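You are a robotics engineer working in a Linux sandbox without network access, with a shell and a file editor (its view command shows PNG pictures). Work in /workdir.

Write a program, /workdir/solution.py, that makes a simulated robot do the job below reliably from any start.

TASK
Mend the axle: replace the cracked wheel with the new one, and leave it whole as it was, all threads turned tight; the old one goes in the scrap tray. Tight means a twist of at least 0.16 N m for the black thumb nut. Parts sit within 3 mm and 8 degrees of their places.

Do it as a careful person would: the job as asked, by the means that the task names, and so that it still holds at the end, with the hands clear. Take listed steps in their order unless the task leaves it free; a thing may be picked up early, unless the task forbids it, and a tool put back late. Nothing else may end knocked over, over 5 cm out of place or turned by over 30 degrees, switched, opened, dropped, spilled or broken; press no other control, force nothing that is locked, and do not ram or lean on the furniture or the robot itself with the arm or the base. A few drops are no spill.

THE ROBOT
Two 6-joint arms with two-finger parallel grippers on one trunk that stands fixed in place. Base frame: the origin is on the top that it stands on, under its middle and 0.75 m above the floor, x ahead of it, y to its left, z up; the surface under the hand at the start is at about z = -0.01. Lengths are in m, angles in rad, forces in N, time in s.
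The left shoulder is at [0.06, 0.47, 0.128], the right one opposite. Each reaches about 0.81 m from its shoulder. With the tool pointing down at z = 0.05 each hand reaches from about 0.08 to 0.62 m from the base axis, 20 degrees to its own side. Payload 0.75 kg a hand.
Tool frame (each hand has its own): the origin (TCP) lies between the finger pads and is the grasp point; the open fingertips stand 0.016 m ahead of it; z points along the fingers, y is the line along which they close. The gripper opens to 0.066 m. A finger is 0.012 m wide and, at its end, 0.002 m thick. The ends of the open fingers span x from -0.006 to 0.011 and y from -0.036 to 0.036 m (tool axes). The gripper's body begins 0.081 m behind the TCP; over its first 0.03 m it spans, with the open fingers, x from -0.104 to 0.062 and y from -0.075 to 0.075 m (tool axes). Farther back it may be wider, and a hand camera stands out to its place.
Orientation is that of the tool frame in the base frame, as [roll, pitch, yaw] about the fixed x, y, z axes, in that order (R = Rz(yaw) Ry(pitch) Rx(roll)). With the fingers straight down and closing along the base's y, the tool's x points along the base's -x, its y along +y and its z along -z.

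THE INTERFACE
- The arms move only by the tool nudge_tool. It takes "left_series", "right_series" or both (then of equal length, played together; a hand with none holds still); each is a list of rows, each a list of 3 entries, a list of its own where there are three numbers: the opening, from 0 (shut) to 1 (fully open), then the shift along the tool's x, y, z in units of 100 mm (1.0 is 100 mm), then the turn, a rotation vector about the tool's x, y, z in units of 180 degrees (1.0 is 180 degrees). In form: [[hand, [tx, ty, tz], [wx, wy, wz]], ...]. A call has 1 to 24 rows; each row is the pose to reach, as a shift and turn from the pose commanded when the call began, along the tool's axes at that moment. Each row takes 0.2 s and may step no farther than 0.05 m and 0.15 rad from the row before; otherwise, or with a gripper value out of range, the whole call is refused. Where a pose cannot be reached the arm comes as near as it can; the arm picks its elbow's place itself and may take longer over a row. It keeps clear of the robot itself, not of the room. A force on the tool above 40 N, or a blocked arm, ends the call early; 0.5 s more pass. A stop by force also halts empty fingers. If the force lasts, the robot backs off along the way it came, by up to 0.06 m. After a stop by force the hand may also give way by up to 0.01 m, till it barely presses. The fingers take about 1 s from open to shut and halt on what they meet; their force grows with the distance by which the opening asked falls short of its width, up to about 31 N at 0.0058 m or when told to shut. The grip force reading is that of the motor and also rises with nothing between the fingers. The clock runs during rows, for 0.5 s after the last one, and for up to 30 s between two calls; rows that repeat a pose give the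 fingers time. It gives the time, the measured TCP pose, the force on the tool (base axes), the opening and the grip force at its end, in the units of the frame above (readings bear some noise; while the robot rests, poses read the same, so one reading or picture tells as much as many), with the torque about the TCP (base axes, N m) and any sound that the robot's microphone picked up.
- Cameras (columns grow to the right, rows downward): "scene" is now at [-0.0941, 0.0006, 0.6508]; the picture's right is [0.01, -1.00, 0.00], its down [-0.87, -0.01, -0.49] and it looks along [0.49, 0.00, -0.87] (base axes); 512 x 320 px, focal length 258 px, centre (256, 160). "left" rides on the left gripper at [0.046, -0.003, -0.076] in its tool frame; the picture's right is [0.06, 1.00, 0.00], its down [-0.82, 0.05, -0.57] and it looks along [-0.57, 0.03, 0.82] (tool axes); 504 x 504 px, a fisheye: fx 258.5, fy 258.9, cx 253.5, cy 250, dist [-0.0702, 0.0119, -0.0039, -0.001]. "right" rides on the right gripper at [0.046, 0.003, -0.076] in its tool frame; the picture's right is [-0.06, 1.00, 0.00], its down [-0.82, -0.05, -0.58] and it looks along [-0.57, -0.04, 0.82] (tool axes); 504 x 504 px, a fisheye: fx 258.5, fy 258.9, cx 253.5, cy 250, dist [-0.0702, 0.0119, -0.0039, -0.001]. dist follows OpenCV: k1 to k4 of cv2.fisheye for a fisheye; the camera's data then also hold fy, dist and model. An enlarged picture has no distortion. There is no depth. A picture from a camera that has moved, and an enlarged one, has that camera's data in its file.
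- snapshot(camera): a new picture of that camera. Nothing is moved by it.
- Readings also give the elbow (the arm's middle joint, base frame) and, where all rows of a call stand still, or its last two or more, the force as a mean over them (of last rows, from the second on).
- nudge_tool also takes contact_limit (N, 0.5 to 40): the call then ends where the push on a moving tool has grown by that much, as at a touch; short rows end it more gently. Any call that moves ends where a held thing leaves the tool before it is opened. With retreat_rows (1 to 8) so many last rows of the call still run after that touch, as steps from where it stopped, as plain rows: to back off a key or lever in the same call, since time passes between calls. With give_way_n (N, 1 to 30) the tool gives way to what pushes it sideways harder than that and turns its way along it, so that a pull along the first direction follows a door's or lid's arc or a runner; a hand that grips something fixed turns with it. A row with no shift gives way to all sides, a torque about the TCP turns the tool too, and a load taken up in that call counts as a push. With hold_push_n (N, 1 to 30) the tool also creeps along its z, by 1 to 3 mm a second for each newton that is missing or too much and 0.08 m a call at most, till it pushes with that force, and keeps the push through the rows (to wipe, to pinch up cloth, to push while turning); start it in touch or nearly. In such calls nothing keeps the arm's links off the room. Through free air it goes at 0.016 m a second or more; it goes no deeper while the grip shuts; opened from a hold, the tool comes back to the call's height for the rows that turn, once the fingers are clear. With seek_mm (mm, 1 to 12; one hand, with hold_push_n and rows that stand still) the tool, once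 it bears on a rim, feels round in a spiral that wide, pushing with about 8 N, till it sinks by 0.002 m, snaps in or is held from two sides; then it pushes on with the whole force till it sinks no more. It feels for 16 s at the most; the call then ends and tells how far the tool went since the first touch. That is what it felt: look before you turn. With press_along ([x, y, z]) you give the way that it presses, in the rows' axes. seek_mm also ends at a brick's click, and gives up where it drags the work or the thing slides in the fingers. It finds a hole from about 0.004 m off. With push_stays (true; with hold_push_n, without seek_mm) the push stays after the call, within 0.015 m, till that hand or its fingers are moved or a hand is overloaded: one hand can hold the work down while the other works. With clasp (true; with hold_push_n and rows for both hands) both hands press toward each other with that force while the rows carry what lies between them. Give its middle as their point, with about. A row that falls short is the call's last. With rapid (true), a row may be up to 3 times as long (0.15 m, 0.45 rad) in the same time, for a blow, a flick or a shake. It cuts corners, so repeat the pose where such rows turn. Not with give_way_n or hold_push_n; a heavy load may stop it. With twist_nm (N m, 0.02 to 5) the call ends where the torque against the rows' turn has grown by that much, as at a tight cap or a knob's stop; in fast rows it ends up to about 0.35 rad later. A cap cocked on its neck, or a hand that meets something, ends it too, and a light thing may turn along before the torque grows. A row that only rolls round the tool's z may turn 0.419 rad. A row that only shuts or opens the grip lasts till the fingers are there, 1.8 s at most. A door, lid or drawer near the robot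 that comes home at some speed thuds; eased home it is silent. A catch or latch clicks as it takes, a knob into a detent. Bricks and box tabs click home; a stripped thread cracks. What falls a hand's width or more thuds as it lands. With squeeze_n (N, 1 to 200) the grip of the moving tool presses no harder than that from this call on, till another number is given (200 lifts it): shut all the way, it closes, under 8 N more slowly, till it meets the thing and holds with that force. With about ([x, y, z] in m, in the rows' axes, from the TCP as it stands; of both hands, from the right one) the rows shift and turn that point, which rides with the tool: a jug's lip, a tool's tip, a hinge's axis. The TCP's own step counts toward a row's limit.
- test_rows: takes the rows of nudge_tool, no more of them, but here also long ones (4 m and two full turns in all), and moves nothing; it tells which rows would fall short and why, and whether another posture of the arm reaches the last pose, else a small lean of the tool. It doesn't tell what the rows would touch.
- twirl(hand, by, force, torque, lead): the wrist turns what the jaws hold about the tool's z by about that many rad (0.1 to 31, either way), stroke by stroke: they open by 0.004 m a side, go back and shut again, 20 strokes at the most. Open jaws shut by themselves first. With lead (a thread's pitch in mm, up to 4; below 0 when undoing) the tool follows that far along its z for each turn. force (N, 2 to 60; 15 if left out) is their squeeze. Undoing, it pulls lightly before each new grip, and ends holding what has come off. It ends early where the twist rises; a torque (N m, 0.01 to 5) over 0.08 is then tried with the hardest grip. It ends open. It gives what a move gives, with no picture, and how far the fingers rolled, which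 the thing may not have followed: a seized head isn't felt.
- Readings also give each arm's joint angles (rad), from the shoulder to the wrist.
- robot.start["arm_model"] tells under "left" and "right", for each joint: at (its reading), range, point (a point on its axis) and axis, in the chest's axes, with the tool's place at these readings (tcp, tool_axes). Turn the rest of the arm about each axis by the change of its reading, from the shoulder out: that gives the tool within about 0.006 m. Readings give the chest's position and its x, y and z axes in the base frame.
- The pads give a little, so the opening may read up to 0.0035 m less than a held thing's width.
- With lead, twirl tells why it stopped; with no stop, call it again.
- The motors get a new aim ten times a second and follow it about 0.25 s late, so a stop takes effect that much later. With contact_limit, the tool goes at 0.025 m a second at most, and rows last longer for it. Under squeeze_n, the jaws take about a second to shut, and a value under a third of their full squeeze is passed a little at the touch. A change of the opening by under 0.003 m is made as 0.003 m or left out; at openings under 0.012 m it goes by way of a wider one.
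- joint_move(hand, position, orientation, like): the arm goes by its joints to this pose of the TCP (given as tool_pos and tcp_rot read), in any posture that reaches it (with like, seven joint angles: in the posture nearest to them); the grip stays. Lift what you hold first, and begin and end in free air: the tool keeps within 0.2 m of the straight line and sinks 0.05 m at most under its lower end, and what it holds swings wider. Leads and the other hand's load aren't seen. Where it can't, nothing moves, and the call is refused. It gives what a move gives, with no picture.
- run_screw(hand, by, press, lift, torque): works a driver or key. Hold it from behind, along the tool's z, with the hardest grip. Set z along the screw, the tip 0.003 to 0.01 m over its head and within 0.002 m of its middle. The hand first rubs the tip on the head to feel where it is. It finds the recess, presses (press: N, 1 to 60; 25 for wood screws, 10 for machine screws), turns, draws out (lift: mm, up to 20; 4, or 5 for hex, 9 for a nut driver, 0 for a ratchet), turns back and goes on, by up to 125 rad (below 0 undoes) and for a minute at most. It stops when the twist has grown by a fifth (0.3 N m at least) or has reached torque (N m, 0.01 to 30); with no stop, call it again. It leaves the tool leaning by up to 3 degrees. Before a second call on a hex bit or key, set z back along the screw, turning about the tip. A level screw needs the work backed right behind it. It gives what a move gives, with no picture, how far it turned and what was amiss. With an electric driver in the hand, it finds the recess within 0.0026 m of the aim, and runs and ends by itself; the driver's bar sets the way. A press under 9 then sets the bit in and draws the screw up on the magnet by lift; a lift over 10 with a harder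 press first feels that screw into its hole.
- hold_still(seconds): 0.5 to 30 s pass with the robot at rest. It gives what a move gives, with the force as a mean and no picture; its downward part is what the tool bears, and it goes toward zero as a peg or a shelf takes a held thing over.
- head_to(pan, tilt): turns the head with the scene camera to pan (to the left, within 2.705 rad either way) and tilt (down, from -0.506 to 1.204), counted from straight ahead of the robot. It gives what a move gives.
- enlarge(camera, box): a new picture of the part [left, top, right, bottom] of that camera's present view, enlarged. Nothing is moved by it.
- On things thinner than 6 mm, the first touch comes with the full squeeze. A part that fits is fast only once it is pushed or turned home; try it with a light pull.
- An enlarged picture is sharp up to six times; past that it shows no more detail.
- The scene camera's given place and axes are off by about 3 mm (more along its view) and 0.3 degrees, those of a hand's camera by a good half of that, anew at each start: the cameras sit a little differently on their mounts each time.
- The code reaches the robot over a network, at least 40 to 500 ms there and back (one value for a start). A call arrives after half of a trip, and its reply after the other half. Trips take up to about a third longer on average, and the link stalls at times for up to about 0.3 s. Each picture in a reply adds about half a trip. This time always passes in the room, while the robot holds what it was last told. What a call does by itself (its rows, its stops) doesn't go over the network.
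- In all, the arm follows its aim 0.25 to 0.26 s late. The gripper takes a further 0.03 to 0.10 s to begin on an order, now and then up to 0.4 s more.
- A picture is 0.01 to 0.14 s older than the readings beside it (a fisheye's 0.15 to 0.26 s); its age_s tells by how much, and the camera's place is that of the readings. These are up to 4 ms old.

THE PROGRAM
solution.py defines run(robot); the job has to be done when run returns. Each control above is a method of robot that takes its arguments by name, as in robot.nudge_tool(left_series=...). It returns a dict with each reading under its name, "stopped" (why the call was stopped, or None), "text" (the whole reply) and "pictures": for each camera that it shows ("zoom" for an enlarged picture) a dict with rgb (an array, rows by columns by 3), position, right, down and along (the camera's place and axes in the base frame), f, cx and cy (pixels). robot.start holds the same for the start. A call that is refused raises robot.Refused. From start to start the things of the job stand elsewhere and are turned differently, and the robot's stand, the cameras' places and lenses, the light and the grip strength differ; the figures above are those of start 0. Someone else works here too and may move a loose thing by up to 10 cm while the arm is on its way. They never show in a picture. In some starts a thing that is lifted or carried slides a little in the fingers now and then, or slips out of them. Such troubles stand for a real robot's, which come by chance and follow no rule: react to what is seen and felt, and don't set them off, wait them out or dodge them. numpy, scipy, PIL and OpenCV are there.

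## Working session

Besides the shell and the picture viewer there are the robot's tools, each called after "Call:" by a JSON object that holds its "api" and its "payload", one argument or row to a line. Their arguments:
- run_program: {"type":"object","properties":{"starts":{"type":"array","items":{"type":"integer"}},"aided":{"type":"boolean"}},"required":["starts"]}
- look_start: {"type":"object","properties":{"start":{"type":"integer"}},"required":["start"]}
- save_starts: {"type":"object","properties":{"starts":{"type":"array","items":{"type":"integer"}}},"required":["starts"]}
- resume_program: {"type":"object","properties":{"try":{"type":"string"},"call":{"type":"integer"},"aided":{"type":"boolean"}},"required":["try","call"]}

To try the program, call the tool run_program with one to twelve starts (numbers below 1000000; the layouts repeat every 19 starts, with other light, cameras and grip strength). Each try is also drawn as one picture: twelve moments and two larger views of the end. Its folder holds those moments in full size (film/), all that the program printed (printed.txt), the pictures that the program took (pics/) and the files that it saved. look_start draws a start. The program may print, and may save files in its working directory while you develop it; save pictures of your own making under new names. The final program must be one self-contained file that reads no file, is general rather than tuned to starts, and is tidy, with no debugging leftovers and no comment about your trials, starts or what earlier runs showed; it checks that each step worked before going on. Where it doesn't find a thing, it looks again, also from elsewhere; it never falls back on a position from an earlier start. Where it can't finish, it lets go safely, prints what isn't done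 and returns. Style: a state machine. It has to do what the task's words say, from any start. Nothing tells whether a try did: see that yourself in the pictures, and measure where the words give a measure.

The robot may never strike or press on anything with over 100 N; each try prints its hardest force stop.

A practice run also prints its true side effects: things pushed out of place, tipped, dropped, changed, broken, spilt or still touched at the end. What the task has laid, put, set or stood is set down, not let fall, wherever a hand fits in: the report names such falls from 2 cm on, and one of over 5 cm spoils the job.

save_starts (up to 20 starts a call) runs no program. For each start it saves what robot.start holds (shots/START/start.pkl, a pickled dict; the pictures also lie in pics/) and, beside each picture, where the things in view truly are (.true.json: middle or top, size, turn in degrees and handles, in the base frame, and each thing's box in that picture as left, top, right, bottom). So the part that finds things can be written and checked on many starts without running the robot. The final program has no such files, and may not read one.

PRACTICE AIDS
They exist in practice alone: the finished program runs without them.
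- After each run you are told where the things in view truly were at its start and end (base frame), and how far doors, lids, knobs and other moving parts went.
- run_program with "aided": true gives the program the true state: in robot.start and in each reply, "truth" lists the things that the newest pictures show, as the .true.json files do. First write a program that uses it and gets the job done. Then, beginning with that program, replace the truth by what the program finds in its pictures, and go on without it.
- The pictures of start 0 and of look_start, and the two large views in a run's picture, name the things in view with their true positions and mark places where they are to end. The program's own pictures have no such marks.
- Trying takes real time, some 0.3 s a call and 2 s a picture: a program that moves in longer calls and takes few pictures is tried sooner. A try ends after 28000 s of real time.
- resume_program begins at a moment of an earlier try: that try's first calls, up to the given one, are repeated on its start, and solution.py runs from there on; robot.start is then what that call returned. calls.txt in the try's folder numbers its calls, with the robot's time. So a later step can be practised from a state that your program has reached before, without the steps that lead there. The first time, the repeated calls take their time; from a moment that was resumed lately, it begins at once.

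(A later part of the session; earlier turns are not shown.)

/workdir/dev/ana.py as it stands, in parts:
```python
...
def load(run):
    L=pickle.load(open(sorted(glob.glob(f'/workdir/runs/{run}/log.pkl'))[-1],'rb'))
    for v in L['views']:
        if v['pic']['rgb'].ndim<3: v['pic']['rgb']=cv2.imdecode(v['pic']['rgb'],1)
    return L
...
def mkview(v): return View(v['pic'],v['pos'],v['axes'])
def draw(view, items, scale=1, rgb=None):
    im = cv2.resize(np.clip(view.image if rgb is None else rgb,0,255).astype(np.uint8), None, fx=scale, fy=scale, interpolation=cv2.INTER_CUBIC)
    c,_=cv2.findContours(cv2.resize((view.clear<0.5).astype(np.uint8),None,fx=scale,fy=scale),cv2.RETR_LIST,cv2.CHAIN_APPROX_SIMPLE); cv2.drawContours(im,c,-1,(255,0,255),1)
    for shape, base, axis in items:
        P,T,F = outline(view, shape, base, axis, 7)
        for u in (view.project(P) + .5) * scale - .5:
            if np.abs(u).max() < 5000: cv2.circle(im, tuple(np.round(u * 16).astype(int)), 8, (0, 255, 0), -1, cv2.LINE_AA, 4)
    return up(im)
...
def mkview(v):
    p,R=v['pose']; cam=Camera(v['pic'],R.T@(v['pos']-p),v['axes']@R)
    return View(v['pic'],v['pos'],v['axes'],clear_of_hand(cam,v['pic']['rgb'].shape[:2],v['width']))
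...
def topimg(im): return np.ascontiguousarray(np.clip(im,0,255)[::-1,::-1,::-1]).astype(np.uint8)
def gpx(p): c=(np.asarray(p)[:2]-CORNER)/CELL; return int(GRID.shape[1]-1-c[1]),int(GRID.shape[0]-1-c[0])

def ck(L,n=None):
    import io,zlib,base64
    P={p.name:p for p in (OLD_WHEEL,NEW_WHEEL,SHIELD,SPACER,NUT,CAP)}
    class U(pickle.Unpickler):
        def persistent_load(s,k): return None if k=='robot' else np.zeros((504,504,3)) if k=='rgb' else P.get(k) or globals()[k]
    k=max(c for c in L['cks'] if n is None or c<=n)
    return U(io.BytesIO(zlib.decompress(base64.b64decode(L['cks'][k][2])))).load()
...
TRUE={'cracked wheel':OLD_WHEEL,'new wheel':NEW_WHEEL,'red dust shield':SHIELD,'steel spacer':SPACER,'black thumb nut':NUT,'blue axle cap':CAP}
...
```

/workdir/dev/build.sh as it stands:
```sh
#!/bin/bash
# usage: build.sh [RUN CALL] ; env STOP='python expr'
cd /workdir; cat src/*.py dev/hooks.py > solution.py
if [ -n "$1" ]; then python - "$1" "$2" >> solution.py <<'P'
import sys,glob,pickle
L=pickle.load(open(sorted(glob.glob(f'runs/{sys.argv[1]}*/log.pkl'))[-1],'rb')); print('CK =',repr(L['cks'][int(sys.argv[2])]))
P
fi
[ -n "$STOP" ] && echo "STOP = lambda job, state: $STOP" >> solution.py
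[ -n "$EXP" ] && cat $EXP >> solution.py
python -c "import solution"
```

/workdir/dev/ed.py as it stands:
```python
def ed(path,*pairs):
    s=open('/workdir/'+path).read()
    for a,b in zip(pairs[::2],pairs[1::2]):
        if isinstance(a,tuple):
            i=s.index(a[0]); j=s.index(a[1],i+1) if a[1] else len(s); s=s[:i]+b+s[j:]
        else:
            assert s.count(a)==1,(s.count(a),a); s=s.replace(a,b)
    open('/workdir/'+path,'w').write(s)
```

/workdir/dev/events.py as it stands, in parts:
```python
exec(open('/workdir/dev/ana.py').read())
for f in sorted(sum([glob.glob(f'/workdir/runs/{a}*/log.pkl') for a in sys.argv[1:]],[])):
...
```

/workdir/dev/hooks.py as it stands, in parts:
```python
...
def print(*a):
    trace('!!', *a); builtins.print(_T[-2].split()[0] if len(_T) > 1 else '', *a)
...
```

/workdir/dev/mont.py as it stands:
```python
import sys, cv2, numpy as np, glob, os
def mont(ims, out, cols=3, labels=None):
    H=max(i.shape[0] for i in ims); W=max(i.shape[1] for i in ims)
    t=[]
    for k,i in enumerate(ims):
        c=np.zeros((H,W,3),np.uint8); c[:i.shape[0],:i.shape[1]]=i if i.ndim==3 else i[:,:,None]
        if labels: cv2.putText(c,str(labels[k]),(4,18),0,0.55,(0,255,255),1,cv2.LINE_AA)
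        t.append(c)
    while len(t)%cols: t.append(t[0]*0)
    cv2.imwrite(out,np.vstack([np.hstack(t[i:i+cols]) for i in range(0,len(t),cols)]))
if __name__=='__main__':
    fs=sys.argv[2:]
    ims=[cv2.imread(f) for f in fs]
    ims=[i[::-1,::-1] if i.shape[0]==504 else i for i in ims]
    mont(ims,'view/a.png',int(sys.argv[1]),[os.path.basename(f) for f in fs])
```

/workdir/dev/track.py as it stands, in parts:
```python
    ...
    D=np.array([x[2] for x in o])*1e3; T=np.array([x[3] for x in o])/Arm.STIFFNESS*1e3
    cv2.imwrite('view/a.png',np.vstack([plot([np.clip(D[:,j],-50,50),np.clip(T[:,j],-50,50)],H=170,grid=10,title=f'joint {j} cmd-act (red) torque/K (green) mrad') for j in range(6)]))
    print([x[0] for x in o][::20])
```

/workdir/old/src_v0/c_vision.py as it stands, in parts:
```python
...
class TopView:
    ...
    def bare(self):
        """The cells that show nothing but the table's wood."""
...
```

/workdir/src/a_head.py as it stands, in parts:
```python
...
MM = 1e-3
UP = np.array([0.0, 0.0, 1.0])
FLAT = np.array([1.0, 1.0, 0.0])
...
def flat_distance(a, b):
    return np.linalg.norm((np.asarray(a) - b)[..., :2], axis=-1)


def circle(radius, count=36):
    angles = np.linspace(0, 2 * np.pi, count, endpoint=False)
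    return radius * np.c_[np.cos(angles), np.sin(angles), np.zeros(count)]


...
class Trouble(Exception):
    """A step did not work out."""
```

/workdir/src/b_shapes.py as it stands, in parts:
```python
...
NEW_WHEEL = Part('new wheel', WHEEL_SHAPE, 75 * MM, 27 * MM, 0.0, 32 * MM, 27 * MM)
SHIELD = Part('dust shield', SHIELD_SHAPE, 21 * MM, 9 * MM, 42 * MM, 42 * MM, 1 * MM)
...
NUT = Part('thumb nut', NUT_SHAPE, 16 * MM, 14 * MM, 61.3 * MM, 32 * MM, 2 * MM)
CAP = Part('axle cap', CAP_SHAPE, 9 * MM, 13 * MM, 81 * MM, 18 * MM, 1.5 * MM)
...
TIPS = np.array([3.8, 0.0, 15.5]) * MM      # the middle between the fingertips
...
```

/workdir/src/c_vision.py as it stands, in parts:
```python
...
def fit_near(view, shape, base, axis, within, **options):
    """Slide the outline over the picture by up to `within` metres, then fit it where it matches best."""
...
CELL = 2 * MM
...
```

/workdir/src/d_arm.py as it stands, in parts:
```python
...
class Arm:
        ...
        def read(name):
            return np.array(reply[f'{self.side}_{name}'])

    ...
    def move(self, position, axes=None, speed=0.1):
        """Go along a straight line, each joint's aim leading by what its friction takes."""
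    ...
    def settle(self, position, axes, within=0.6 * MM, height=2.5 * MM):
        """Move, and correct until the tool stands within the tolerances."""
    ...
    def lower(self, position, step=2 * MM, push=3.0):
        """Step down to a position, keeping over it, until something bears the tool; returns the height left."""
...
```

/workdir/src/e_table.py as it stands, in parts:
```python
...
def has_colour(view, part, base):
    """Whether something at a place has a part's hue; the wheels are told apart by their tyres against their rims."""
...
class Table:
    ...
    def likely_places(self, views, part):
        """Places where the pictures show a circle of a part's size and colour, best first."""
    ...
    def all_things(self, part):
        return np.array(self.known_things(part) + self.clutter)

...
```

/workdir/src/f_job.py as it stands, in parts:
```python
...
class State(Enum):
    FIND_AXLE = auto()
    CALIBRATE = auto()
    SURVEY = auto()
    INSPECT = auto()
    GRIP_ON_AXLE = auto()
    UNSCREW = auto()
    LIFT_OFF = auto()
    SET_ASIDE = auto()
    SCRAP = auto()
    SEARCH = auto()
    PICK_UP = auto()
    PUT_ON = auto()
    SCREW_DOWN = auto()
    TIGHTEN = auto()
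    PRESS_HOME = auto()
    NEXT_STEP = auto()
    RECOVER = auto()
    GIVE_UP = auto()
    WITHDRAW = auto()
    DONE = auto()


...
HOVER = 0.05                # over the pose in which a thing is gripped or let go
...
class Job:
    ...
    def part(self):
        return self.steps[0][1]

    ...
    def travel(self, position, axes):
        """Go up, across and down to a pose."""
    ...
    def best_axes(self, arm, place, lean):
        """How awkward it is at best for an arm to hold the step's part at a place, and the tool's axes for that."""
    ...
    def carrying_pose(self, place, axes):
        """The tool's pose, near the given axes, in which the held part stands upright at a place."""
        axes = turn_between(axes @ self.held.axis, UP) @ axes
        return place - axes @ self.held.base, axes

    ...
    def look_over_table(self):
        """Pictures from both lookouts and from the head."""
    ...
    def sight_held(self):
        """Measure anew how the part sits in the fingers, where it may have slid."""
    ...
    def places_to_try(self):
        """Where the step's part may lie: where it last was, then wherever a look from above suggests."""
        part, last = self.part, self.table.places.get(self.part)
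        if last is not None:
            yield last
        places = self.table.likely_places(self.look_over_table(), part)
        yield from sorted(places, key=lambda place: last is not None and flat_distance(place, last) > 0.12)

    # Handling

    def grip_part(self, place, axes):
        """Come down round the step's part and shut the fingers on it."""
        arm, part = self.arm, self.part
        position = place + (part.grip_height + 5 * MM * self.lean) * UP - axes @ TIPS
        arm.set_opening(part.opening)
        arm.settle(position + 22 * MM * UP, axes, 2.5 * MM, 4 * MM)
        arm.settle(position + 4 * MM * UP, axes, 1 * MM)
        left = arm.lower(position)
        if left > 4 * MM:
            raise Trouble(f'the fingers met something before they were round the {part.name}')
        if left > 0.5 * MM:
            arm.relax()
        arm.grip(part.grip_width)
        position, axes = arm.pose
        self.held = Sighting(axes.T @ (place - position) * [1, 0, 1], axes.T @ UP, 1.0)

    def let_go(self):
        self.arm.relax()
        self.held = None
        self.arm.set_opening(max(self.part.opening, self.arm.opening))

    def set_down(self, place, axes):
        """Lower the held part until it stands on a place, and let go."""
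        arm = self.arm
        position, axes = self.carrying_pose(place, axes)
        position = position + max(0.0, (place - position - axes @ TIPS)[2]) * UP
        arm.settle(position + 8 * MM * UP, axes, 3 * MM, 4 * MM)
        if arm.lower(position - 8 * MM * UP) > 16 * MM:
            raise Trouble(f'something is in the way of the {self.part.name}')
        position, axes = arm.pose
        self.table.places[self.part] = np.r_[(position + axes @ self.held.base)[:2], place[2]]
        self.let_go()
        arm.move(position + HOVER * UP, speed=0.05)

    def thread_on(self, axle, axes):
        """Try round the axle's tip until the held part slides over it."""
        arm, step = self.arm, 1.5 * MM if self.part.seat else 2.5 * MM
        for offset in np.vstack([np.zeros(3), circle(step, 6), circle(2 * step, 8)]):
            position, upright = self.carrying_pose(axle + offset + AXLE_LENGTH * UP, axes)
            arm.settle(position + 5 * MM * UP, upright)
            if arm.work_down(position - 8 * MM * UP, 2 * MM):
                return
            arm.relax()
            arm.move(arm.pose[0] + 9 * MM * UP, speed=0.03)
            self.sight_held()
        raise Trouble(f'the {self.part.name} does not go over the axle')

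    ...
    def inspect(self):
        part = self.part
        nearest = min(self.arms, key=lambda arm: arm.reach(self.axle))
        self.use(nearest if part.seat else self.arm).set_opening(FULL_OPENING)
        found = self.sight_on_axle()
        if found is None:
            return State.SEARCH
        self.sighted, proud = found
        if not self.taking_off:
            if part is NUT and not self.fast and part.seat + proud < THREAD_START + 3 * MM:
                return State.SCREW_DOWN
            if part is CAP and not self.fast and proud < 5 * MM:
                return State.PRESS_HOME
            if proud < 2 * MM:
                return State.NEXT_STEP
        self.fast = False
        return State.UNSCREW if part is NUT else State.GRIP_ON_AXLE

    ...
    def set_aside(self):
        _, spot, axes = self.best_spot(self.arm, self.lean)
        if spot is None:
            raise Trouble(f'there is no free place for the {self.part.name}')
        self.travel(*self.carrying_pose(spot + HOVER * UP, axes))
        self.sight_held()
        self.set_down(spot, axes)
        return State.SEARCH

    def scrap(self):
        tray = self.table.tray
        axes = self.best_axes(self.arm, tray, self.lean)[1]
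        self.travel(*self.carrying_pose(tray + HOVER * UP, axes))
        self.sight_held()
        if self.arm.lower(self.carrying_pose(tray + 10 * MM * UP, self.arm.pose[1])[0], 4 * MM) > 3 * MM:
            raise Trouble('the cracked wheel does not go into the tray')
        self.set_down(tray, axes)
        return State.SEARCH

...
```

```bash
cd /workdir && cat > /tmp/e.py <<'E'
exec(open('dev/ed.py').read())
ed('src/f_job.py',
("    def set_down(self", "    def thread_on"),
'''    def set_down(self, place, axes):
        """Carry the held part to a place, feel down until it stands there, and let go."""
        arm = self.arm
        self.travel(*self.carrying_pose(place + HOVER * UP, axes))
        self.sight_held()
        position, axes = self.carrying_pose(place, axes)
        position = position + max(0.0, (place - position - axes @ TIPS)[2]) * UP
        arm.settle(position + HOVER * UP, axes, 3 * MM, 6 * MM)
        if arm.lower(position + 12 * MM * UP, 5 * MM) > 3 * MM or arm.lower(position - 8 * MM * UP) > 17 * MM:
            raise Trouble(f'something is in the way of the {self.part.name}')
        position, axes = arm.pose
        self.table.places[self.part] = position + axes @ self.held.base
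        self.let_go()
        arm.move(position + HOVER * UP, speed=0.05)

''',
"""        self.travel(*self.carrying_pose(spot + HOVER * UP, axes))
        self.sight_held()
""", "",
("        tray = self.table.tray\n", "        return State.SEARCH"),
"        self.set_down(self.table.tray, self.best_axes(self.arm, self.table.tray, self.lean)[1])\n",
"        if left > 4 * MM:", "        if left > 6.5 * MM:",
"arm.settle(position + 4 * MM * UP, axes, 1 * MM)", "arm.settle(position + 5 * MM * UP, axes, 1 * MM)",
("        places = self.table.likely_places(self.look_over_table(), part)\n", "\n    # Handling"),
"""        places = list(self.table.likely_places(self.look_over_table(), part))
        if last is not None:
            places = sorted((place * FLAT + last * UP for place in places), key=lambda p: flat_distance(p, last) > 0.12)
        yield from places
""")
E
python /tmp/e.py && STOP='job.effort>14' dev/build.sh
```

```text
(no output)
```

Call:
{"api": "run_program", "payload": {
  "starts": [101,16,113,114,115,116,117,118,119,120,121,122],
  "aided": true
}}

```text
start 101: the program ran to its end; ended at 1128 s after 718 calls; force stops 0; side effects: none; picture: runs/033_start101/film.png
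truly, at the start (base frame, m): new wheel middle [0.184, 0.157, 0.014], turned -142.0 degrees; red dust shield middle [0.186, -0.074, 0.099], turned -90.0 degrees; black thumb nut middle [0.186, -0.074, 0.121], turned -90.0 degrees; blue axle cap middle [0.186, -0.074, 0.141], turned -90.0 degrees; cracked wheel middle [0.186, -0.074, 0.074], turned -90.0 degrees; scrap tray top [0.293, -0.307, -0.003], turned -100.0 degrees; scrap tray middle [0.293, -0.307, 0.009], turned -100.0 degrees; wheel leaflet middle [0.548, -0.089, 0.125], turned -89.0 degrees; succulent middle [0.575, 0.723, 0.045], turned -70.0 degrees
truly, at the end (base frame, m): new wheel middle [0.186, -0.074, 0.074], turned -151.0 degrees; red dust shield middle [0.186, -0.075, 0.099], turned -111.0 degrees; steel spacer middle [0.186, -0.074, 0.109], turned -85.0 degrees; black thumb nut middle [0.186, -0.074, 0.121], turned 56.0 degrees; blue axle cap middle [0.186, -0.074, 0.141], turned -85.0 degrees; cracked wheel middle [0.293, -0.309, 0.018], turned -129.0 degrees; scrap tray top [0.293, -0.307, -0.003], turned -100.0 degrees; scrap tray middle [0.293, -0.307, 0.009], turned -100.0 degrees; wheel leaflet middle [0.548, -0.089, 0.125], turned -89.0 degrees
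[715] END 718 1128.1 steps left 0

start 16: the program ran to its end; ended at 1120 s after 762 calls; force stops 0; side effects: none; picture: runs/033_start16/film.png
truly, at the start (base frame, m): new wheel middle [0.304, 0.234, 0.012], turned -6.0 degrees; red dust shield middle [0.297, -0.033, 0.097], turned -87.0 degrees; black thumb nut middle [0.297, -0.033, 0.119], turned -87.0 degrees; blue axle cap middle [0.297, -0.033, 0.139], turned -87.0 degrees; cracked wheel middle [0.297, -0.033, 0.072], turned -87.0 degrees; scrap tray top [0.315, -0.326, -0.005], turned -116.0 degrees; scrap tray middle [0.315, -0.326, 0.007], turned -116.0 degrees; wheel leaflet middle [0.633, -0.13, 0.123], turned -95.0 degrees
truly, at the end (base frame, m): new wheel middle [0.298, -0.033, 0.072], turned -27.0 degrees; red dust shield middle [0.297, -0.033, 0.097], turned -122.0 degrees; steel spacer middle [0.298, -0.034, 0.107], turned -87.0 degrees; black thumb nut middle [0.297, -0.033, 0.119], turned 53.0 degrees; blue axle cap middle [0.297, -0.033, 0.139], turned -92.0 degrees; cracked wheel middle [0.313, -0.323, 0.016], turned -118.0 degrees; scrap tray top [0.315, -0.326, -0.005], turned -116.0 degrees; scrap tray middle [0.315, -0.326, 0.007], turned -116.0 degrees; wheel leaflet middle [0.633, -0.13, 0.123], turned -95.0 degrees
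[759] END 762 1119.5 steps left 0

start 113: the program ran to its end; ended at 1067 s after 729 calls; force stops 0; side effects: none; picture: runs/033_start113/film.png
truly, at the start (base frame, m): new wheel middle [0.236, 0.187, 0.02], turned 10.0 degrees; red dust shield middle [0.192, 0.017, 0.105], turned -77.0 degrees; black thumb nut middle [0.192, 0.017, 0.127], turned -77.0 degrees; blue axle cap middle [0.192, 0.017, 0.147], turned -77.0 degrees; cracked wheel middle [0.192, 0.017, 0.08], turned -77.0 degrees; scrap tray top [0.269, -0.195, 0.003], turned -74.0 degrees; wheel leaflet middle [0.496, 0.129, 0.131], turned -63.0 degrees; scrap tray middle [0.269, -0.195, 0.015], turned -74.0 degrees
truly, at the end (base frame, m): new wheel middle [0.192, 0.017, 0.08], turned -6.0 degrees; red dust shield middle [0.192, 0.017, 0.105], turned -80.0 degrees; steel spacer middle [0.192, 0.017, 0.115], turned -83.0 degrees; black thumb nut middle [0.192, 0.017, 0.127], turned 77.0 degrees; blue axle cap middle [0.192, 0.017, 0.147], turned -80.0 degrees; cracked wheel middle [0.266, -0.192, 0.024], turned -99.0 degrees; scrap tray top [0.269, -0.195, 0.003], turned -74.0 degrees; scrap tray middle [0.269, -0.195, 0.015], turned -74.0 degrees; wheel leaflet middle [0.496, 0.129, 0.131], turned -63.0 degrees
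[726] END 729 1067.4 steps left 0

start 114: the program ran to its end; ended at 1123 s after 714 calls; force stops 0; side effects: none; picture: runs/033_start114/film.png
truly, at the start (base frame, m): new wheel middle [0.363, 0.14, 0.021], turned 133.0 degrees; red dust shield middle [0.267, -0.027, 0.106], turned -98.0 degrees; black thumb nut middle [0.267, -0.027, 0.128], turned -98.0 degrees; blue axle cap middle [0.267, -0.027, 0.148], turned -98.0 degrees; cracked wheel middle [0.267, -0.027, 0.081], turned -98.0 degrees; scrap tray top [0.234, -0.217, 0.004], turned -116.0 degrees; scrap tray middle [0.234, -0.217, 0.016], turned -116.0 degrees; wheel leaflet middle [0.631, 0.058, 0.132], turned -89.0 degrees
truly, at the end (base frame, m): new wheel middle [0.267, -0.027, 0.081], turned 112.0 degrees; red dust shield middle [0.267, -0.026, 0.106], turned -99.0 degrees; steel spacer middle [0.266, -0.026, 0.116], turned -91.0 degrees; black thumb nut middle [0.267, -0.027, 0.128], turned 48.0 degrees; blue axle cap middle [0.267, -0.027, 0.148], turned -93.0 degrees; cracked wheel middle [0.23, -0.221, 0.025], turned -108.0 degrees; scrap tray top [0.234, -0.217, 0.004], turned -116.0 degrees; scrap tray middle [0.234, -0.217, 0.016], turned -116.0 degrees
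[711] END 714 1123.0 steps left 0

start 115: the program ran to its end; ended at 640 s after 400 calls; force stops 0; side effects: none; picture: runs/033_start115/film.png
truly, at the start (base frame, m): new wheel middle [0.181, 0.257, 0.013], turned 64.0 degrees; red dust shield middle [0.248, -0.025, 0.099], turned -78.0 degrees; black thumb nut middle [0.248, -0.025, 0.121], turned -78.0 degrees; blue axle cap middle [0.248, -0.025, 0.141], turned -78.0 degrees; cracked wheel middle [0.248, -0.025, 0.073], turned -78.0 degrees; scrap tray top [0.254, -0.242, -0.004], turned -100.0 degrees; scrap tray middle [0.254, -0.242, 0.008], turned -100.0 degrees; wheel leaflet middle [0.609, -0.004, 0.125], turned -73.0 degrees
truly, at the end (base frame, m): new wheel middle [0.181, 0.257, 0.013], turned 64.0 degrees; red dust shield middle [0.498, -0.413, -0.003], turned -136.0 degrees; steel spacer middle [0.388, -0.421, -0.003], turned -146.0 degrees; black thumb nut middle [0.077, -0.148, -0.001], turned 119.0 degrees; blue axle cap middle [0.437, -0.342, 0.0], turned -129.0 degrees; cracked wheel middle [0.248, -0.025, 0.073], turned -78.0 degrees; scrap tray top [0.254, -0.242, -0.004], turned -100.0 degrees; scrap tray middle [0.254, -0.242, 0.008], turned -100.0 degrees; wheel leaflet middle [0.609, -0.004, 0.125], turned -73.0 degrees
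[282] SEARCH: the dust shield is not to be found
[319] SEARCH: the dust shield is not to be found
[356] SEARCH: the dust shield is not to be found
[393] SEARCH: the dust shield is not to be found
[397] END 400 640.2 steps left 7

start 116: the program ran to its end; ended at 1086 s after 708 calls; force stops 0; side effects: none; picture: runs/033_start116/film.png
truly, at the start (base frame, m): new wheel middle [0.2, 0.182, 0.02], turned -1.0 degrees; red dust shield middle [0.271, 0.037, 0.106], turned -82.0 degrees; black thumb nut middle [0.271, 0.037, 0.128], turned -82.0 degrees; blue axle cap middle [0.271, 0.037, 0.148], turned -82.0 degrees; cracked wheel middle [0.271, 0.037, 0.08], turned -82.0 degrees; scrap tray top [0.352, -0.258, 0.003], turned -80.0 degrees; scrap tray middle [0.352, -0.258, 0.015], turned -80.0 degrees; wheel leaflet middle [0.653, -0.034, 0.132], turned -80.0 degrees
truly, at the end (base frame, m): new wheel middle [0.271, 0.037, 0.08], turned -1.0 degrees; red dust shield middle [0.438, 0.421, 0.004], turned -25.0 degrees; steel spacer middle [0.357, 0.37, 0.004], turned -40.0 degrees; black thumb nut middle [0.437, 0.319, 0.006], turned 106.0 degrees; blue axle cap middle [0.356, 0.279, 0.007], turned -53.0 degrees; cracked wheel middle [0.346, -0.256, 0.024], turned -114.0 degrees; scrap tray top [0.352, -0.258, 0.003], turned -80.0 degrees; scrap tray middle [0.352, -0.258, 0.015], turned -80.0 degrees; wheel leaflet middle [0.653, -0.034, 0.132], turned -80.0 degrees
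[297] SEARCH: the dust shield is not to be found
[334] SEARCH: the dust shield is not to be found
[371] SEARCH: the dust shield is not to be found
[543] SEARCH: the dust shield is not to be found
[580] SEARCH: the dust shield is not to be found
[617] SEARCH: the dust shield is not to be found
[654] SEARCH: the dust shield is not to be found
[691] SEARCH: the dust shield is not to be found
[708] END 708 1086.1 steps left 4

start 117: the program ran to its end; ended at 1251 s after 711 calls; force stops 0; side effects: none; picture: runs/033_start117/film.png
truly, at the start (base frame, m): new wheel middle [0.329, 0.234, 0.016], turned -119.0 degrees; red dust shield middle [0.218, 0.042, 0.101], turned -84.0 degrees; black thumb nut middle [0.218, 0.042, 0.123], turned -84.0 degrees; blue axle cap middle [0.218, 0.042, 0.143], turned -84.0 degrees; cracked wheel middle [0.218, 0.042, 0.076], turned -84.0 degrees; scrap tray top [0.375, -0.242, -0.001], turned -116.0 degrees; scrap tray middle [0.375, -0.242, 0.011], turned -116.0 degrees; wheel leaflet middle [0.595, 0.079, 0.127], turned -84.0 degrees
truly, at the end (base frame, m): new wheel middle [0.218, 0.043, 0.076], turned -147.0 degrees; red dust shield middle [0.218, 0.042, 0.101], turned -63.0 degrees; steel spacer middle [0.218, 0.042, 0.111], turned -93.0 degrees; black thumb nut middle [0.218, 0.042, 0.123], turned 67.0 degrees; blue axle cap middle [0.218, 0.042, 0.143], turned -89.0 degrees; cracked wheel middle [0.371, -0.243, 0.02], turned -129.0 degrees; scrap tray top [0.375, -0.242, -0.001], turned -116.0 degrees; scrap tray middle [0.375, -0.242, 0.011], turned -116.0 degrees; wheel leaflet middle [0.595, 0.079, 0.127], turned -84.0 degrees
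[708] END 711 1250.8 steps left 0

start 118: the program ran to its end; ended at 1548 s after 910 calls; force stops 0; side effects: none; picture: runs/033_start118/film.png
truly, at the start (base frame, m): new wheel middle [0.312, 0.108, 0.021], turned 117.0 degrees; red dust shield middle [0.261, -0.032, 0.106], turned -88.0 degrees; black thumb nut middle [0.261, -0.032, 0.128], turned -88.0 degrees; blue axle cap middle [0.261, -0.032, 0.148], turned -88.0 degrees; cracked wheel middle [0.261, -0.032, 0.081], turned -88.0 degrees; scrap tray top [0.419, -0.269, 0.004], turned -78.0 degrees; scrap tray middle [0.419, -0.269, 0.016], turned -78.0 degrees; wheel leaflet middle [0.645, -0.035, 0.132], turned -87.0 degrees
truly, at the end (base frame, m): new wheel middle [0.261, -0.032, 0.081], turned 110.0 degrees; red dust shield middle [0.261, -0.031, 0.106], turned -96.0 degrees; steel spacer middle [0.26, -0.032, 0.116], turned -92.0 degrees; black thumb nut middle [0.261, -0.032, 0.128], turned 54.0 degrees; blue axle cap middle [0.261, -0.032, 0.148], turned -92.0 degrees; cracked wheel middle [0.418, -0.271, 0.025], turned -128.0 degrees; scrap tray top [0.419, -0.269, 0.004], turned -78.0 degrees; scrap tray middle [0.419, -0.269, 0.016], turned -78.0 degrees
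[217] SEARCH: the right arm cannot reach [ 0.6 -0.2  0.2]
[259] SEARCH: the right arm cannot reach [ 0.6 -0.2  0.2]
<439 PUT_ON: the left hand has lost its hold
[466] SEARCH: the new wheel is not to be found
[907] END 910 1547.4 steps left 0

start 119: the program ran to its end; ended at 1098 s after 737 calls; force stops 0; side effects: none; picture: runs/033_start119/film.png
truly, at the start (base frame, m): new wheel middle [0.365, 0.075, 0.011], turned -80.0 degrees; red dust shield middle [0.274, -0.076, 0.097], turned -92.0 degrees; black thumb nut middle [0.274, -0.076, 0.119], turned -92.0 degrees; blue axle cap middle [0.274, -0.076, 0.139], turned -92.0 degrees; cracked wheel middle [0.274, -0.076, 0.071], turned -92.0 degrees; scrap tray top [0.32, -0.361, -0.006], turned -106.0 degrees; scrap tray middle [0.32, -0.361, 0.006], turned -106.0 degrees; wheel leaflet middle [0.619, -0.137, 0.123], turned -99.0 degrees
truly, at the end (base frame, m): new wheel middle [0.274, -0.076, 0.071], turned -116.0 degrees; red dust shield middle [0.274, -0.076, 0.097], turned -91.0 degrees; steel spacer middle [0.274, -0.076, 0.106], turned -96.0 degrees; black thumb nut middle [0.274, -0.076, 0.119], turned 57.0 degrees; blue axle cap middle [0.274, -0.076, 0.139], turned -53.0 degrees; cracked wheel middle [0.315, -0.357, 0.015], turned -130.0 degrees; scrap tray top [0.32, -0.361, -0.006], turned -106.0 degrees; scrap tray middle [0.32, -0.361, 0.006], turned -106.0 degrees; wheel leaflet middle [0.619, -0.137, 0.123], turned -99.0 degrees
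[734] END 737 1097.7 steps left 0

start 120: the program ran to its end; ended at 1109 s after 744 calls; force stops 0; side effects: none; picture: runs/033_start120/film.png
truly, at the start (base frame, m): new wheel middle [0.184, 0.157, 0.016], turned -142.0 degrees; red dust shield middle [0.186, -0.074, 0.102], turned -90.0 degrees; steel spacer middle [0.186, -0.074, 0.111], turned -90.0 degrees; black thumb nut middle [0.186, -0.074, 0.124], turned -90.0 degrees; blue axle cap middle [0.186, -0.074, 0.144], turned -90.0 degrees; cracked wheel middle [0.186, -0.074, 0.076], turned -90.0 degrees; scrap tray top [0.293, -0.307, -0.001], turned -100.0 degrees; scrap tray middle [0.293, -0.307, 0.011], turned -100.0 degrees; wheel leaflet middle [0.548, -0.088, 0.128], turned -89.0 degrees
truly, at the end (base frame, m): new wheel middle [0.186, -0.074, 0.076], turned -151.0 degrees; red dust shield middle [0.186, -0.074, 0.102], turned -92.0 degrees; steel spacer middle [0.186, -0.073, 0.111], turned -85.0 degrees; black thumb nut middle [0.186, -0.074, 0.124], turned 67.0 degrees; blue axle cap middle [0.186, -0.074, 0.144], turned -87.0 degrees; cracked wheel middle [0.293, -0.305, 0.02], turned -130.0 degrees; scrap tray top [0.293, -0.307, -0.001], turned -100.0 degrees; scrap tray middle [0.293, -0.307, 0.011], turned -100.0 degrees; wheel leaflet middle [0.548, -0.088, 0.128], turned -89.0 degrees
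[741] END 744 1108.7 steps left 0

start 121: the program ran to its end; ended at 681 s after 359 calls; force stops 0; side effects: none; picture: runs/033_start121/film.png
truly, at the start (base frame, m): new wheel middle [0.273, 0.278, 0.017], turned -121.0 degrees; red dust shield middle [0.218, -0.013, 0.103], turned -94.0 degrees; black thumb nut middle [0.218, -0.013, 0.125], turned -94.0 degrees; blue axle cap middle [0.218, -0.013, 0.145], turned -94.0 degrees; cracked wheel middle [0.218, -0.013, 0.077], turned -94.0 degrees; scrap tray top [0.249, -0.298, 0.0], turned -84.0 degrees; scrap tray middle [0.249, -0.298, 0.012], turned -84.0 degrees; wheel leaflet middle [0.562, 0.06, 0.129], turned -85.0 degrees
truly, at the end (base frame, m): new wheel middle [0.273, 0.278, 0.017], turned -121.0 degrees; red dust shield middle [0.218, -0.013, 0.103], turned -94.0 degrees; steel spacer middle [0.218, -0.013, 0.112], turned -94.0 degrees; black thumb nut middle [0.065, -0.149, 0.003], turned 86.0 degrees; blue axle cap middle [0.446, -0.335, 0.004], turned -138.0 degrees; cracked wheel middle [0.218, -0.013, 0.077], turned -94.0 degrees; scrap tray top [0.249, -0.298, 0.0], turned -84.0 degrees; scrap tray middle [0.249, -0.298, 0.012], turned -84.0 degrees; wheel leaflet middle [0.589, 0.061, 0.129], turned -91.0 degrees
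<222 SEARCH: the left arm fell short of its aim
<271 SEARCH: the left arm fell short of its aim
<315 SEARCH: the left arm fell short of its aim
[356] SEARCH: the left arm cannot reach [0.6 0.1 0.2]
[356] END 359 680.9 steps left 9

start 122: the program ran to its end; ended at 1130 s after 728 calls; force stops 0; side effects: none; picture: runs/033_start122/film.png
truly, at the start (base frame, m): new wheel middle [0.262, 0.169, 0.021], turned 1.0 degrees; red dust shield middle [0.295, 0.038, 0.106], turned -83.0 degrees; black thumb nut middle [0.295, 0.038, 0.128], turned -83.0 degrees; blue axle cap middle [0.295, 0.038, 0.148], turned -83.0 degrees; cracked wheel middle [0.295, 0.038, 0.081], turned -83.0 degrees; scrap tray top [0.277, -0.23, 0.004], turned -76.0 degrees; scrap tray middle [0.277, -0.23, 0.016], turned -76.0 degrees; wheel leaflet middle [0.643, 0.1, 0.132], turned -75.0 degrees
truly, at the end (base frame, m): new wheel middle [0.296, 0.039, 0.081], turned -67.0 degrees; red dust shield middle [0.295, 0.038, 0.106], turned -82.0 degrees; steel spacer middle [0.295, 0.038, 0.116], turned -84.0 degrees; black thumb nut middle [0.295, 0.038, 0.128], turned 69.0 degrees; blue axle cap middle [0.295, 0.038, 0.148], turned -84.0 degrees; cracked wheel middle [0.274, -0.23, 0.025], turned -118.0 degrees; scrap tray top [0.277, -0.23, 0.004], turned -76.0 degrees; scrap tray middle [0.277, -0.23, 0.016], turned -76.0 degrees
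[725] END 728 1129.5 steps left 0
```

```bash
cd /workdir; sed -n '/SET_ASIDE dust/,/RECOVER/p' runs/033_start115/trace.txt | cut -c1-130 | head -14; sed -n '/SET_ASIDE dust/,/RECOVER/p' runs/033_start116/trace.txt | cut -c1-130 | head -14; sed -n '/SET_ASIDE thumb/,/RECOVER/p' runs/033_start121/trace.txt | cut -c1-230 | head -14; grep -B9 '!!' runs/033_start118/trace.txt | cut -c1-150 | head -50
```

```text
[245] t=381 SET_ASIDE dust shield
    [249] held [ 4.  0. 12.] [-0.3 -0.2] 0.85 w 40.6
    [256] lower left 0.1 [1.4 0.2 1.7]
    [261] lower left 13.1 [-3.  -0.4  6.9]
[264] t=404 SEARCH dust shield
    [264] plan right lean 0.0 at [ 489.8 -409.9    3.8] yaw 0.0
    [282] plan right lean 0.0 at [ 486.  -410.     3.8] yaw 0.0
!! SEARCH: the dust shield is not to be found
[286] t=440 RECOVER dust shield
[258] t=398 SET_ASIDE dust shield
    [261] held [ 3.8  0.1 11.6] [-0.3 -0.2] 0.91 w 40.0
    [269] lower left 0.7 [ 0.  -0.7  2. ]
    [276] lower left 10.6 [-0.3  1.   5.3]
[279] t=422 SEARCH dust shield
    [279] plan left lean 0.0 at [441.7 420.5   8.4] yaw 0.0
    [297] plan left lean 0.0 at [438.  420.    8.4] yaw 0.0
!! SEARCH: the dust shield is not to be found
[301] t=458 RECOVER dust shield
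[168] t=292 SET_ASIDE thumb nut
    [172] held [-2.6 -0.2 13.1] [-0.1 -0.2] 0.77 w 30.4
    [180] lower left -0.3 [-0.1 -0.2  1.5]
    [187] lower left 8.8 [-1.   0.5 12.4]
[190] t=317 SEARCH thumb nut
    [190] plan right lean 0.0 at [  59.5 -149.4    4.2] yaw 0.4
    [208] plan right lean 0.0 at [  54.  -146.     4.2] yaw 0.4
    [212] plan right lean 0.0 at [244.  304.    4.2] yaw False
    [212] plan right lean 0.0 at [   6.  -576.     4.2] yaw False
    [212] plan right lean 0.0 at [236.  268.    4.2] yaw False
    [212] plan right lean 0.0 at [306.  274.    4.2] yaw False
    [214] plan left lean 0.0 at [454.  232.    4.2] yaw -0.4
    [218] plan left lean 0.0 at [ 12.  586.    4.2] yaw -1.8
  <222 search/travel/move>  left hand out of reach, approached as far as the arm can: row 10 (row 10: the arm would meet the robot's body; short by 0.014 m and 0.0 rad)
    [182] lower left 9.3 [-1.  -0.4  9.2]
[185] t=352 SEARCH thumb nut
    [185] plan right lean 0.0 at [ 389.8 -460.     6.1] yaw 0.0
    [203] plan right lean 0.0 at [ 386.  -460.     6.1] yaw 0.0
    [207] plan right lean 0.0 at [ 18.  590.    6.1] yaw False
    [207] plan right lean 0.0 at [ 404.  -232.     6.1] yaw 1.1
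    [212] plan right lean 0.0 at [306.  144.    6.1] yaw False
    [212] plan right lean 0.0 at [ 418.  -304.     6.1] yaw 1.1
    [217] plan right lean 0.2 at [ 596.  -188.     6.1] yaw 0.4
!! SEARCH: the right arm cannot reach [ 0.6 -0.2  0.2]
--
    [230] on axle None
[230] t=442 SEARCH thumb nut
    [230] plan right lean 0.0 at [ 389.8 -460.     6.1] yaw 0.0
    [250] plan right lean 0.0 at [ 386.  -460.     6.1] yaw 0.0
    [254] plan right lean 0.0 at [ 18.  592.    6.1] yaw False
    [254] plan right lean 0.0 at [306.  144.    6.1] yaw False
    [254] plan right lean 0.0 at [ 404.  -232.     6.1] yaw 1.1
    [259] plan right lean 0.0 at [374.  -28.    6.1] yaw False
    [259] plan right lean 0.2 at [ 596.  -188.     6.1] yaw 0.4
!! SEARCH: the right arm cannot reach [ 0.6 -0.2  0.2]
--
[420] t=733 SEARCH cracked wheel
    [420] plan right lean 0.0 at [ 414.7 -267.1    7.3] yaw 0.0
[422] t=736 SEARCH new wheel
    [424] plan left lean 0.2 at [306.  108.    2.6] yaw 0.0
[428] t=749 PICK_UP new wheel
    [435] lower left -0.2 [ 0.9 -1.4  2.1]
    [438] held [ 7.3 -0.1 41.4] [0.1 0.2] 0.74 w 31.4
[438] t=762 PUT_ON new wheel
  <439 put_on/travel/move> stopped in row 5 (left hand): the held thing left the tool; the commanded pose is now the measured one 
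!! PUT_ON: the left hand has lost its hold
[439] t=765 RECOVER new wheel
[442] t=770 INSPECT new wheel
    [445] axle [-0.1 -0.   0. ]
    [447] axle [-0.3  1.  -0. ]
    [449] axle [0.4 0.1 0. ]
    [451] axle [-0.5 -0.3  0. ]
    [451] on axle None
[451] t=786 SEARCH new wheel
    [466] plan left lean 0.2 at [302.  108.    2.6] yaw 0.0
!! SEARCH: the new wheel is not to be found
--
    [892] axle [0. 0. 0.]
    [892] on axle (array([ 0.1, -0. , 83.3]), 2.3)
[892] t=1520 PRESS_HOME axle cap
    [899] lower left 6.9 [1.2 4.1 5.6]
  <902 press_home/press>  heard: snap
[904] t=1536 INSPECT axle cap
    [907] axle [0.7 0.4 0.2]
```

```bash
cd /workdir && cat > /tmp/a.py <<'E'
exec(open('dev/ana.py').read())
ims=[];lab=[]
for r,n,part in (('033_start115',266,SHIELD),('033_start116',281,SHIELD),('033_start121',192,NUT),('033_start118',187,NUT),('033_start118',470,NEW_WHEEL)):
    L=load(r); v=min(L['views'],key=lambda v:abs(v['n']-n)); j=ck(L,v['n']); w=mkview(v); pl=j.table.places.get(part,np.array([.302,.108,.0026]))
    f=fit_near(w,part.shape,pl,UP,15*MM,tilt_sd=1e-4,shift_sd=[.02,.02,.5*MM])
    print(r,v['n'],'place',pl*1e3,'level',j.table.level*1e3,'fit',f.base*1e3,round(f.quality,2),has_colour(w,part,f.base),{k:(t['centre'],t['tilt']) for k,t in v['truth'].items() if TRUE.get(k) is part})
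    for dz in (-3,-6):
        g=fit_near(w,part.shape,pl+dz*MM*UP,UP,15*MM,tilt_sd=1e-4,shift_sd=[.02,.02,3*MM]); print('   ',dz,g.base*1e3,round(g.quality,2))
    ims.append(cv2.resize(draw(w,[(part.shape,f.base,UP)]),(380,380))); lab.append(r)
mont(ims,'view/b.png',cols=5,labels=lab); top=cv2.imread('view/b.png')
ims=[];lab=[]
for f in sorted(glob.glob('runs/033*/log.pkl')):
    L=pickle.load(open(f,'rb')); n=min(k for k,c in L['cks'].items() if c[1]=='GRIP_ON_AXLE'); T=ck(L,n).table
    im=topimg(np.repeat(T.bare[...,None]*150.+60,3,2))
    for x,y,rad,h in T.all_things(CAP): cv2.circle(im,gpx((x,y)),max(1,int(rad/CELL)),(0,0,255) if h>0.08 else (255,0,0),1)
    ims.append(cv2.resize(im,(475,282))); lab.append(f[5:-8])
mont(ims,'view/a.png',cols=4,labels=lab); b=cv2.imread('view/a.png'); cv2.imwrite('view/a.png',np.vstack([top[:,:b.shape[1]],b]))
E
python /tmp/a.py
```

```text
033_start115 266 place [ 489.76 -409.88    3.83] level -4.786546869598611 fit [ 489.36 -410.59    3.83] 0.41 True {'red dust shield': ([0.498, -0.413, -0.003], 0)}
    -3 [ 489.87 -410.55   -1.16] 0.86
    -6 [ 489.87 -410.55   -1.17] 0.86
033_start116 281 place [441.69 420.46   8.38] level 1.8719341702734191 fit [439.68 420.35   8.25] 0.44 True {'red dust shield': ([0.438, 0.421, 0.004], 0)}
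    -3 [440.11 420.27   2.58] 0.88
    -6 [440.1  420.27   2.59] 0.88
033_start121 192 place [  59.53 -149.42    4.19] level 0.9028796689493288 fit [  59.62 -152.18    3.81] 0.4 True {'black thumb nut': ([0.065, -0.149, 0.003], 0)}
    -3 [  59.09 -150.23   -0.25] 0.61
    -6 [  59.08 -150.2    -0.31] 0.61
033_start118 187 place [ 389.76 -460.      6.06] level 2.5931807594942735 fit [ 388.07 -460.3     5.41] 0.45 True {'black thumb nut': ([0.391, -0.464, 0.007], 0)}
    -3 [ 389.78 -460.36    2.01] 0.65
    -6 [ 389.8  -460.36    1.96] 0.66
033_start118 470 place [302.  108.    2.6] level 2.5931807594942735 fit [286.1  111.43   2.55] 0.15 False {'new wheel': ([0.235, 0.14, 0.021], 0)}
    -3 [286.2  111.07   1.47] 0.15
    -6 [287.34 111.37  -1.39] 0.15
```

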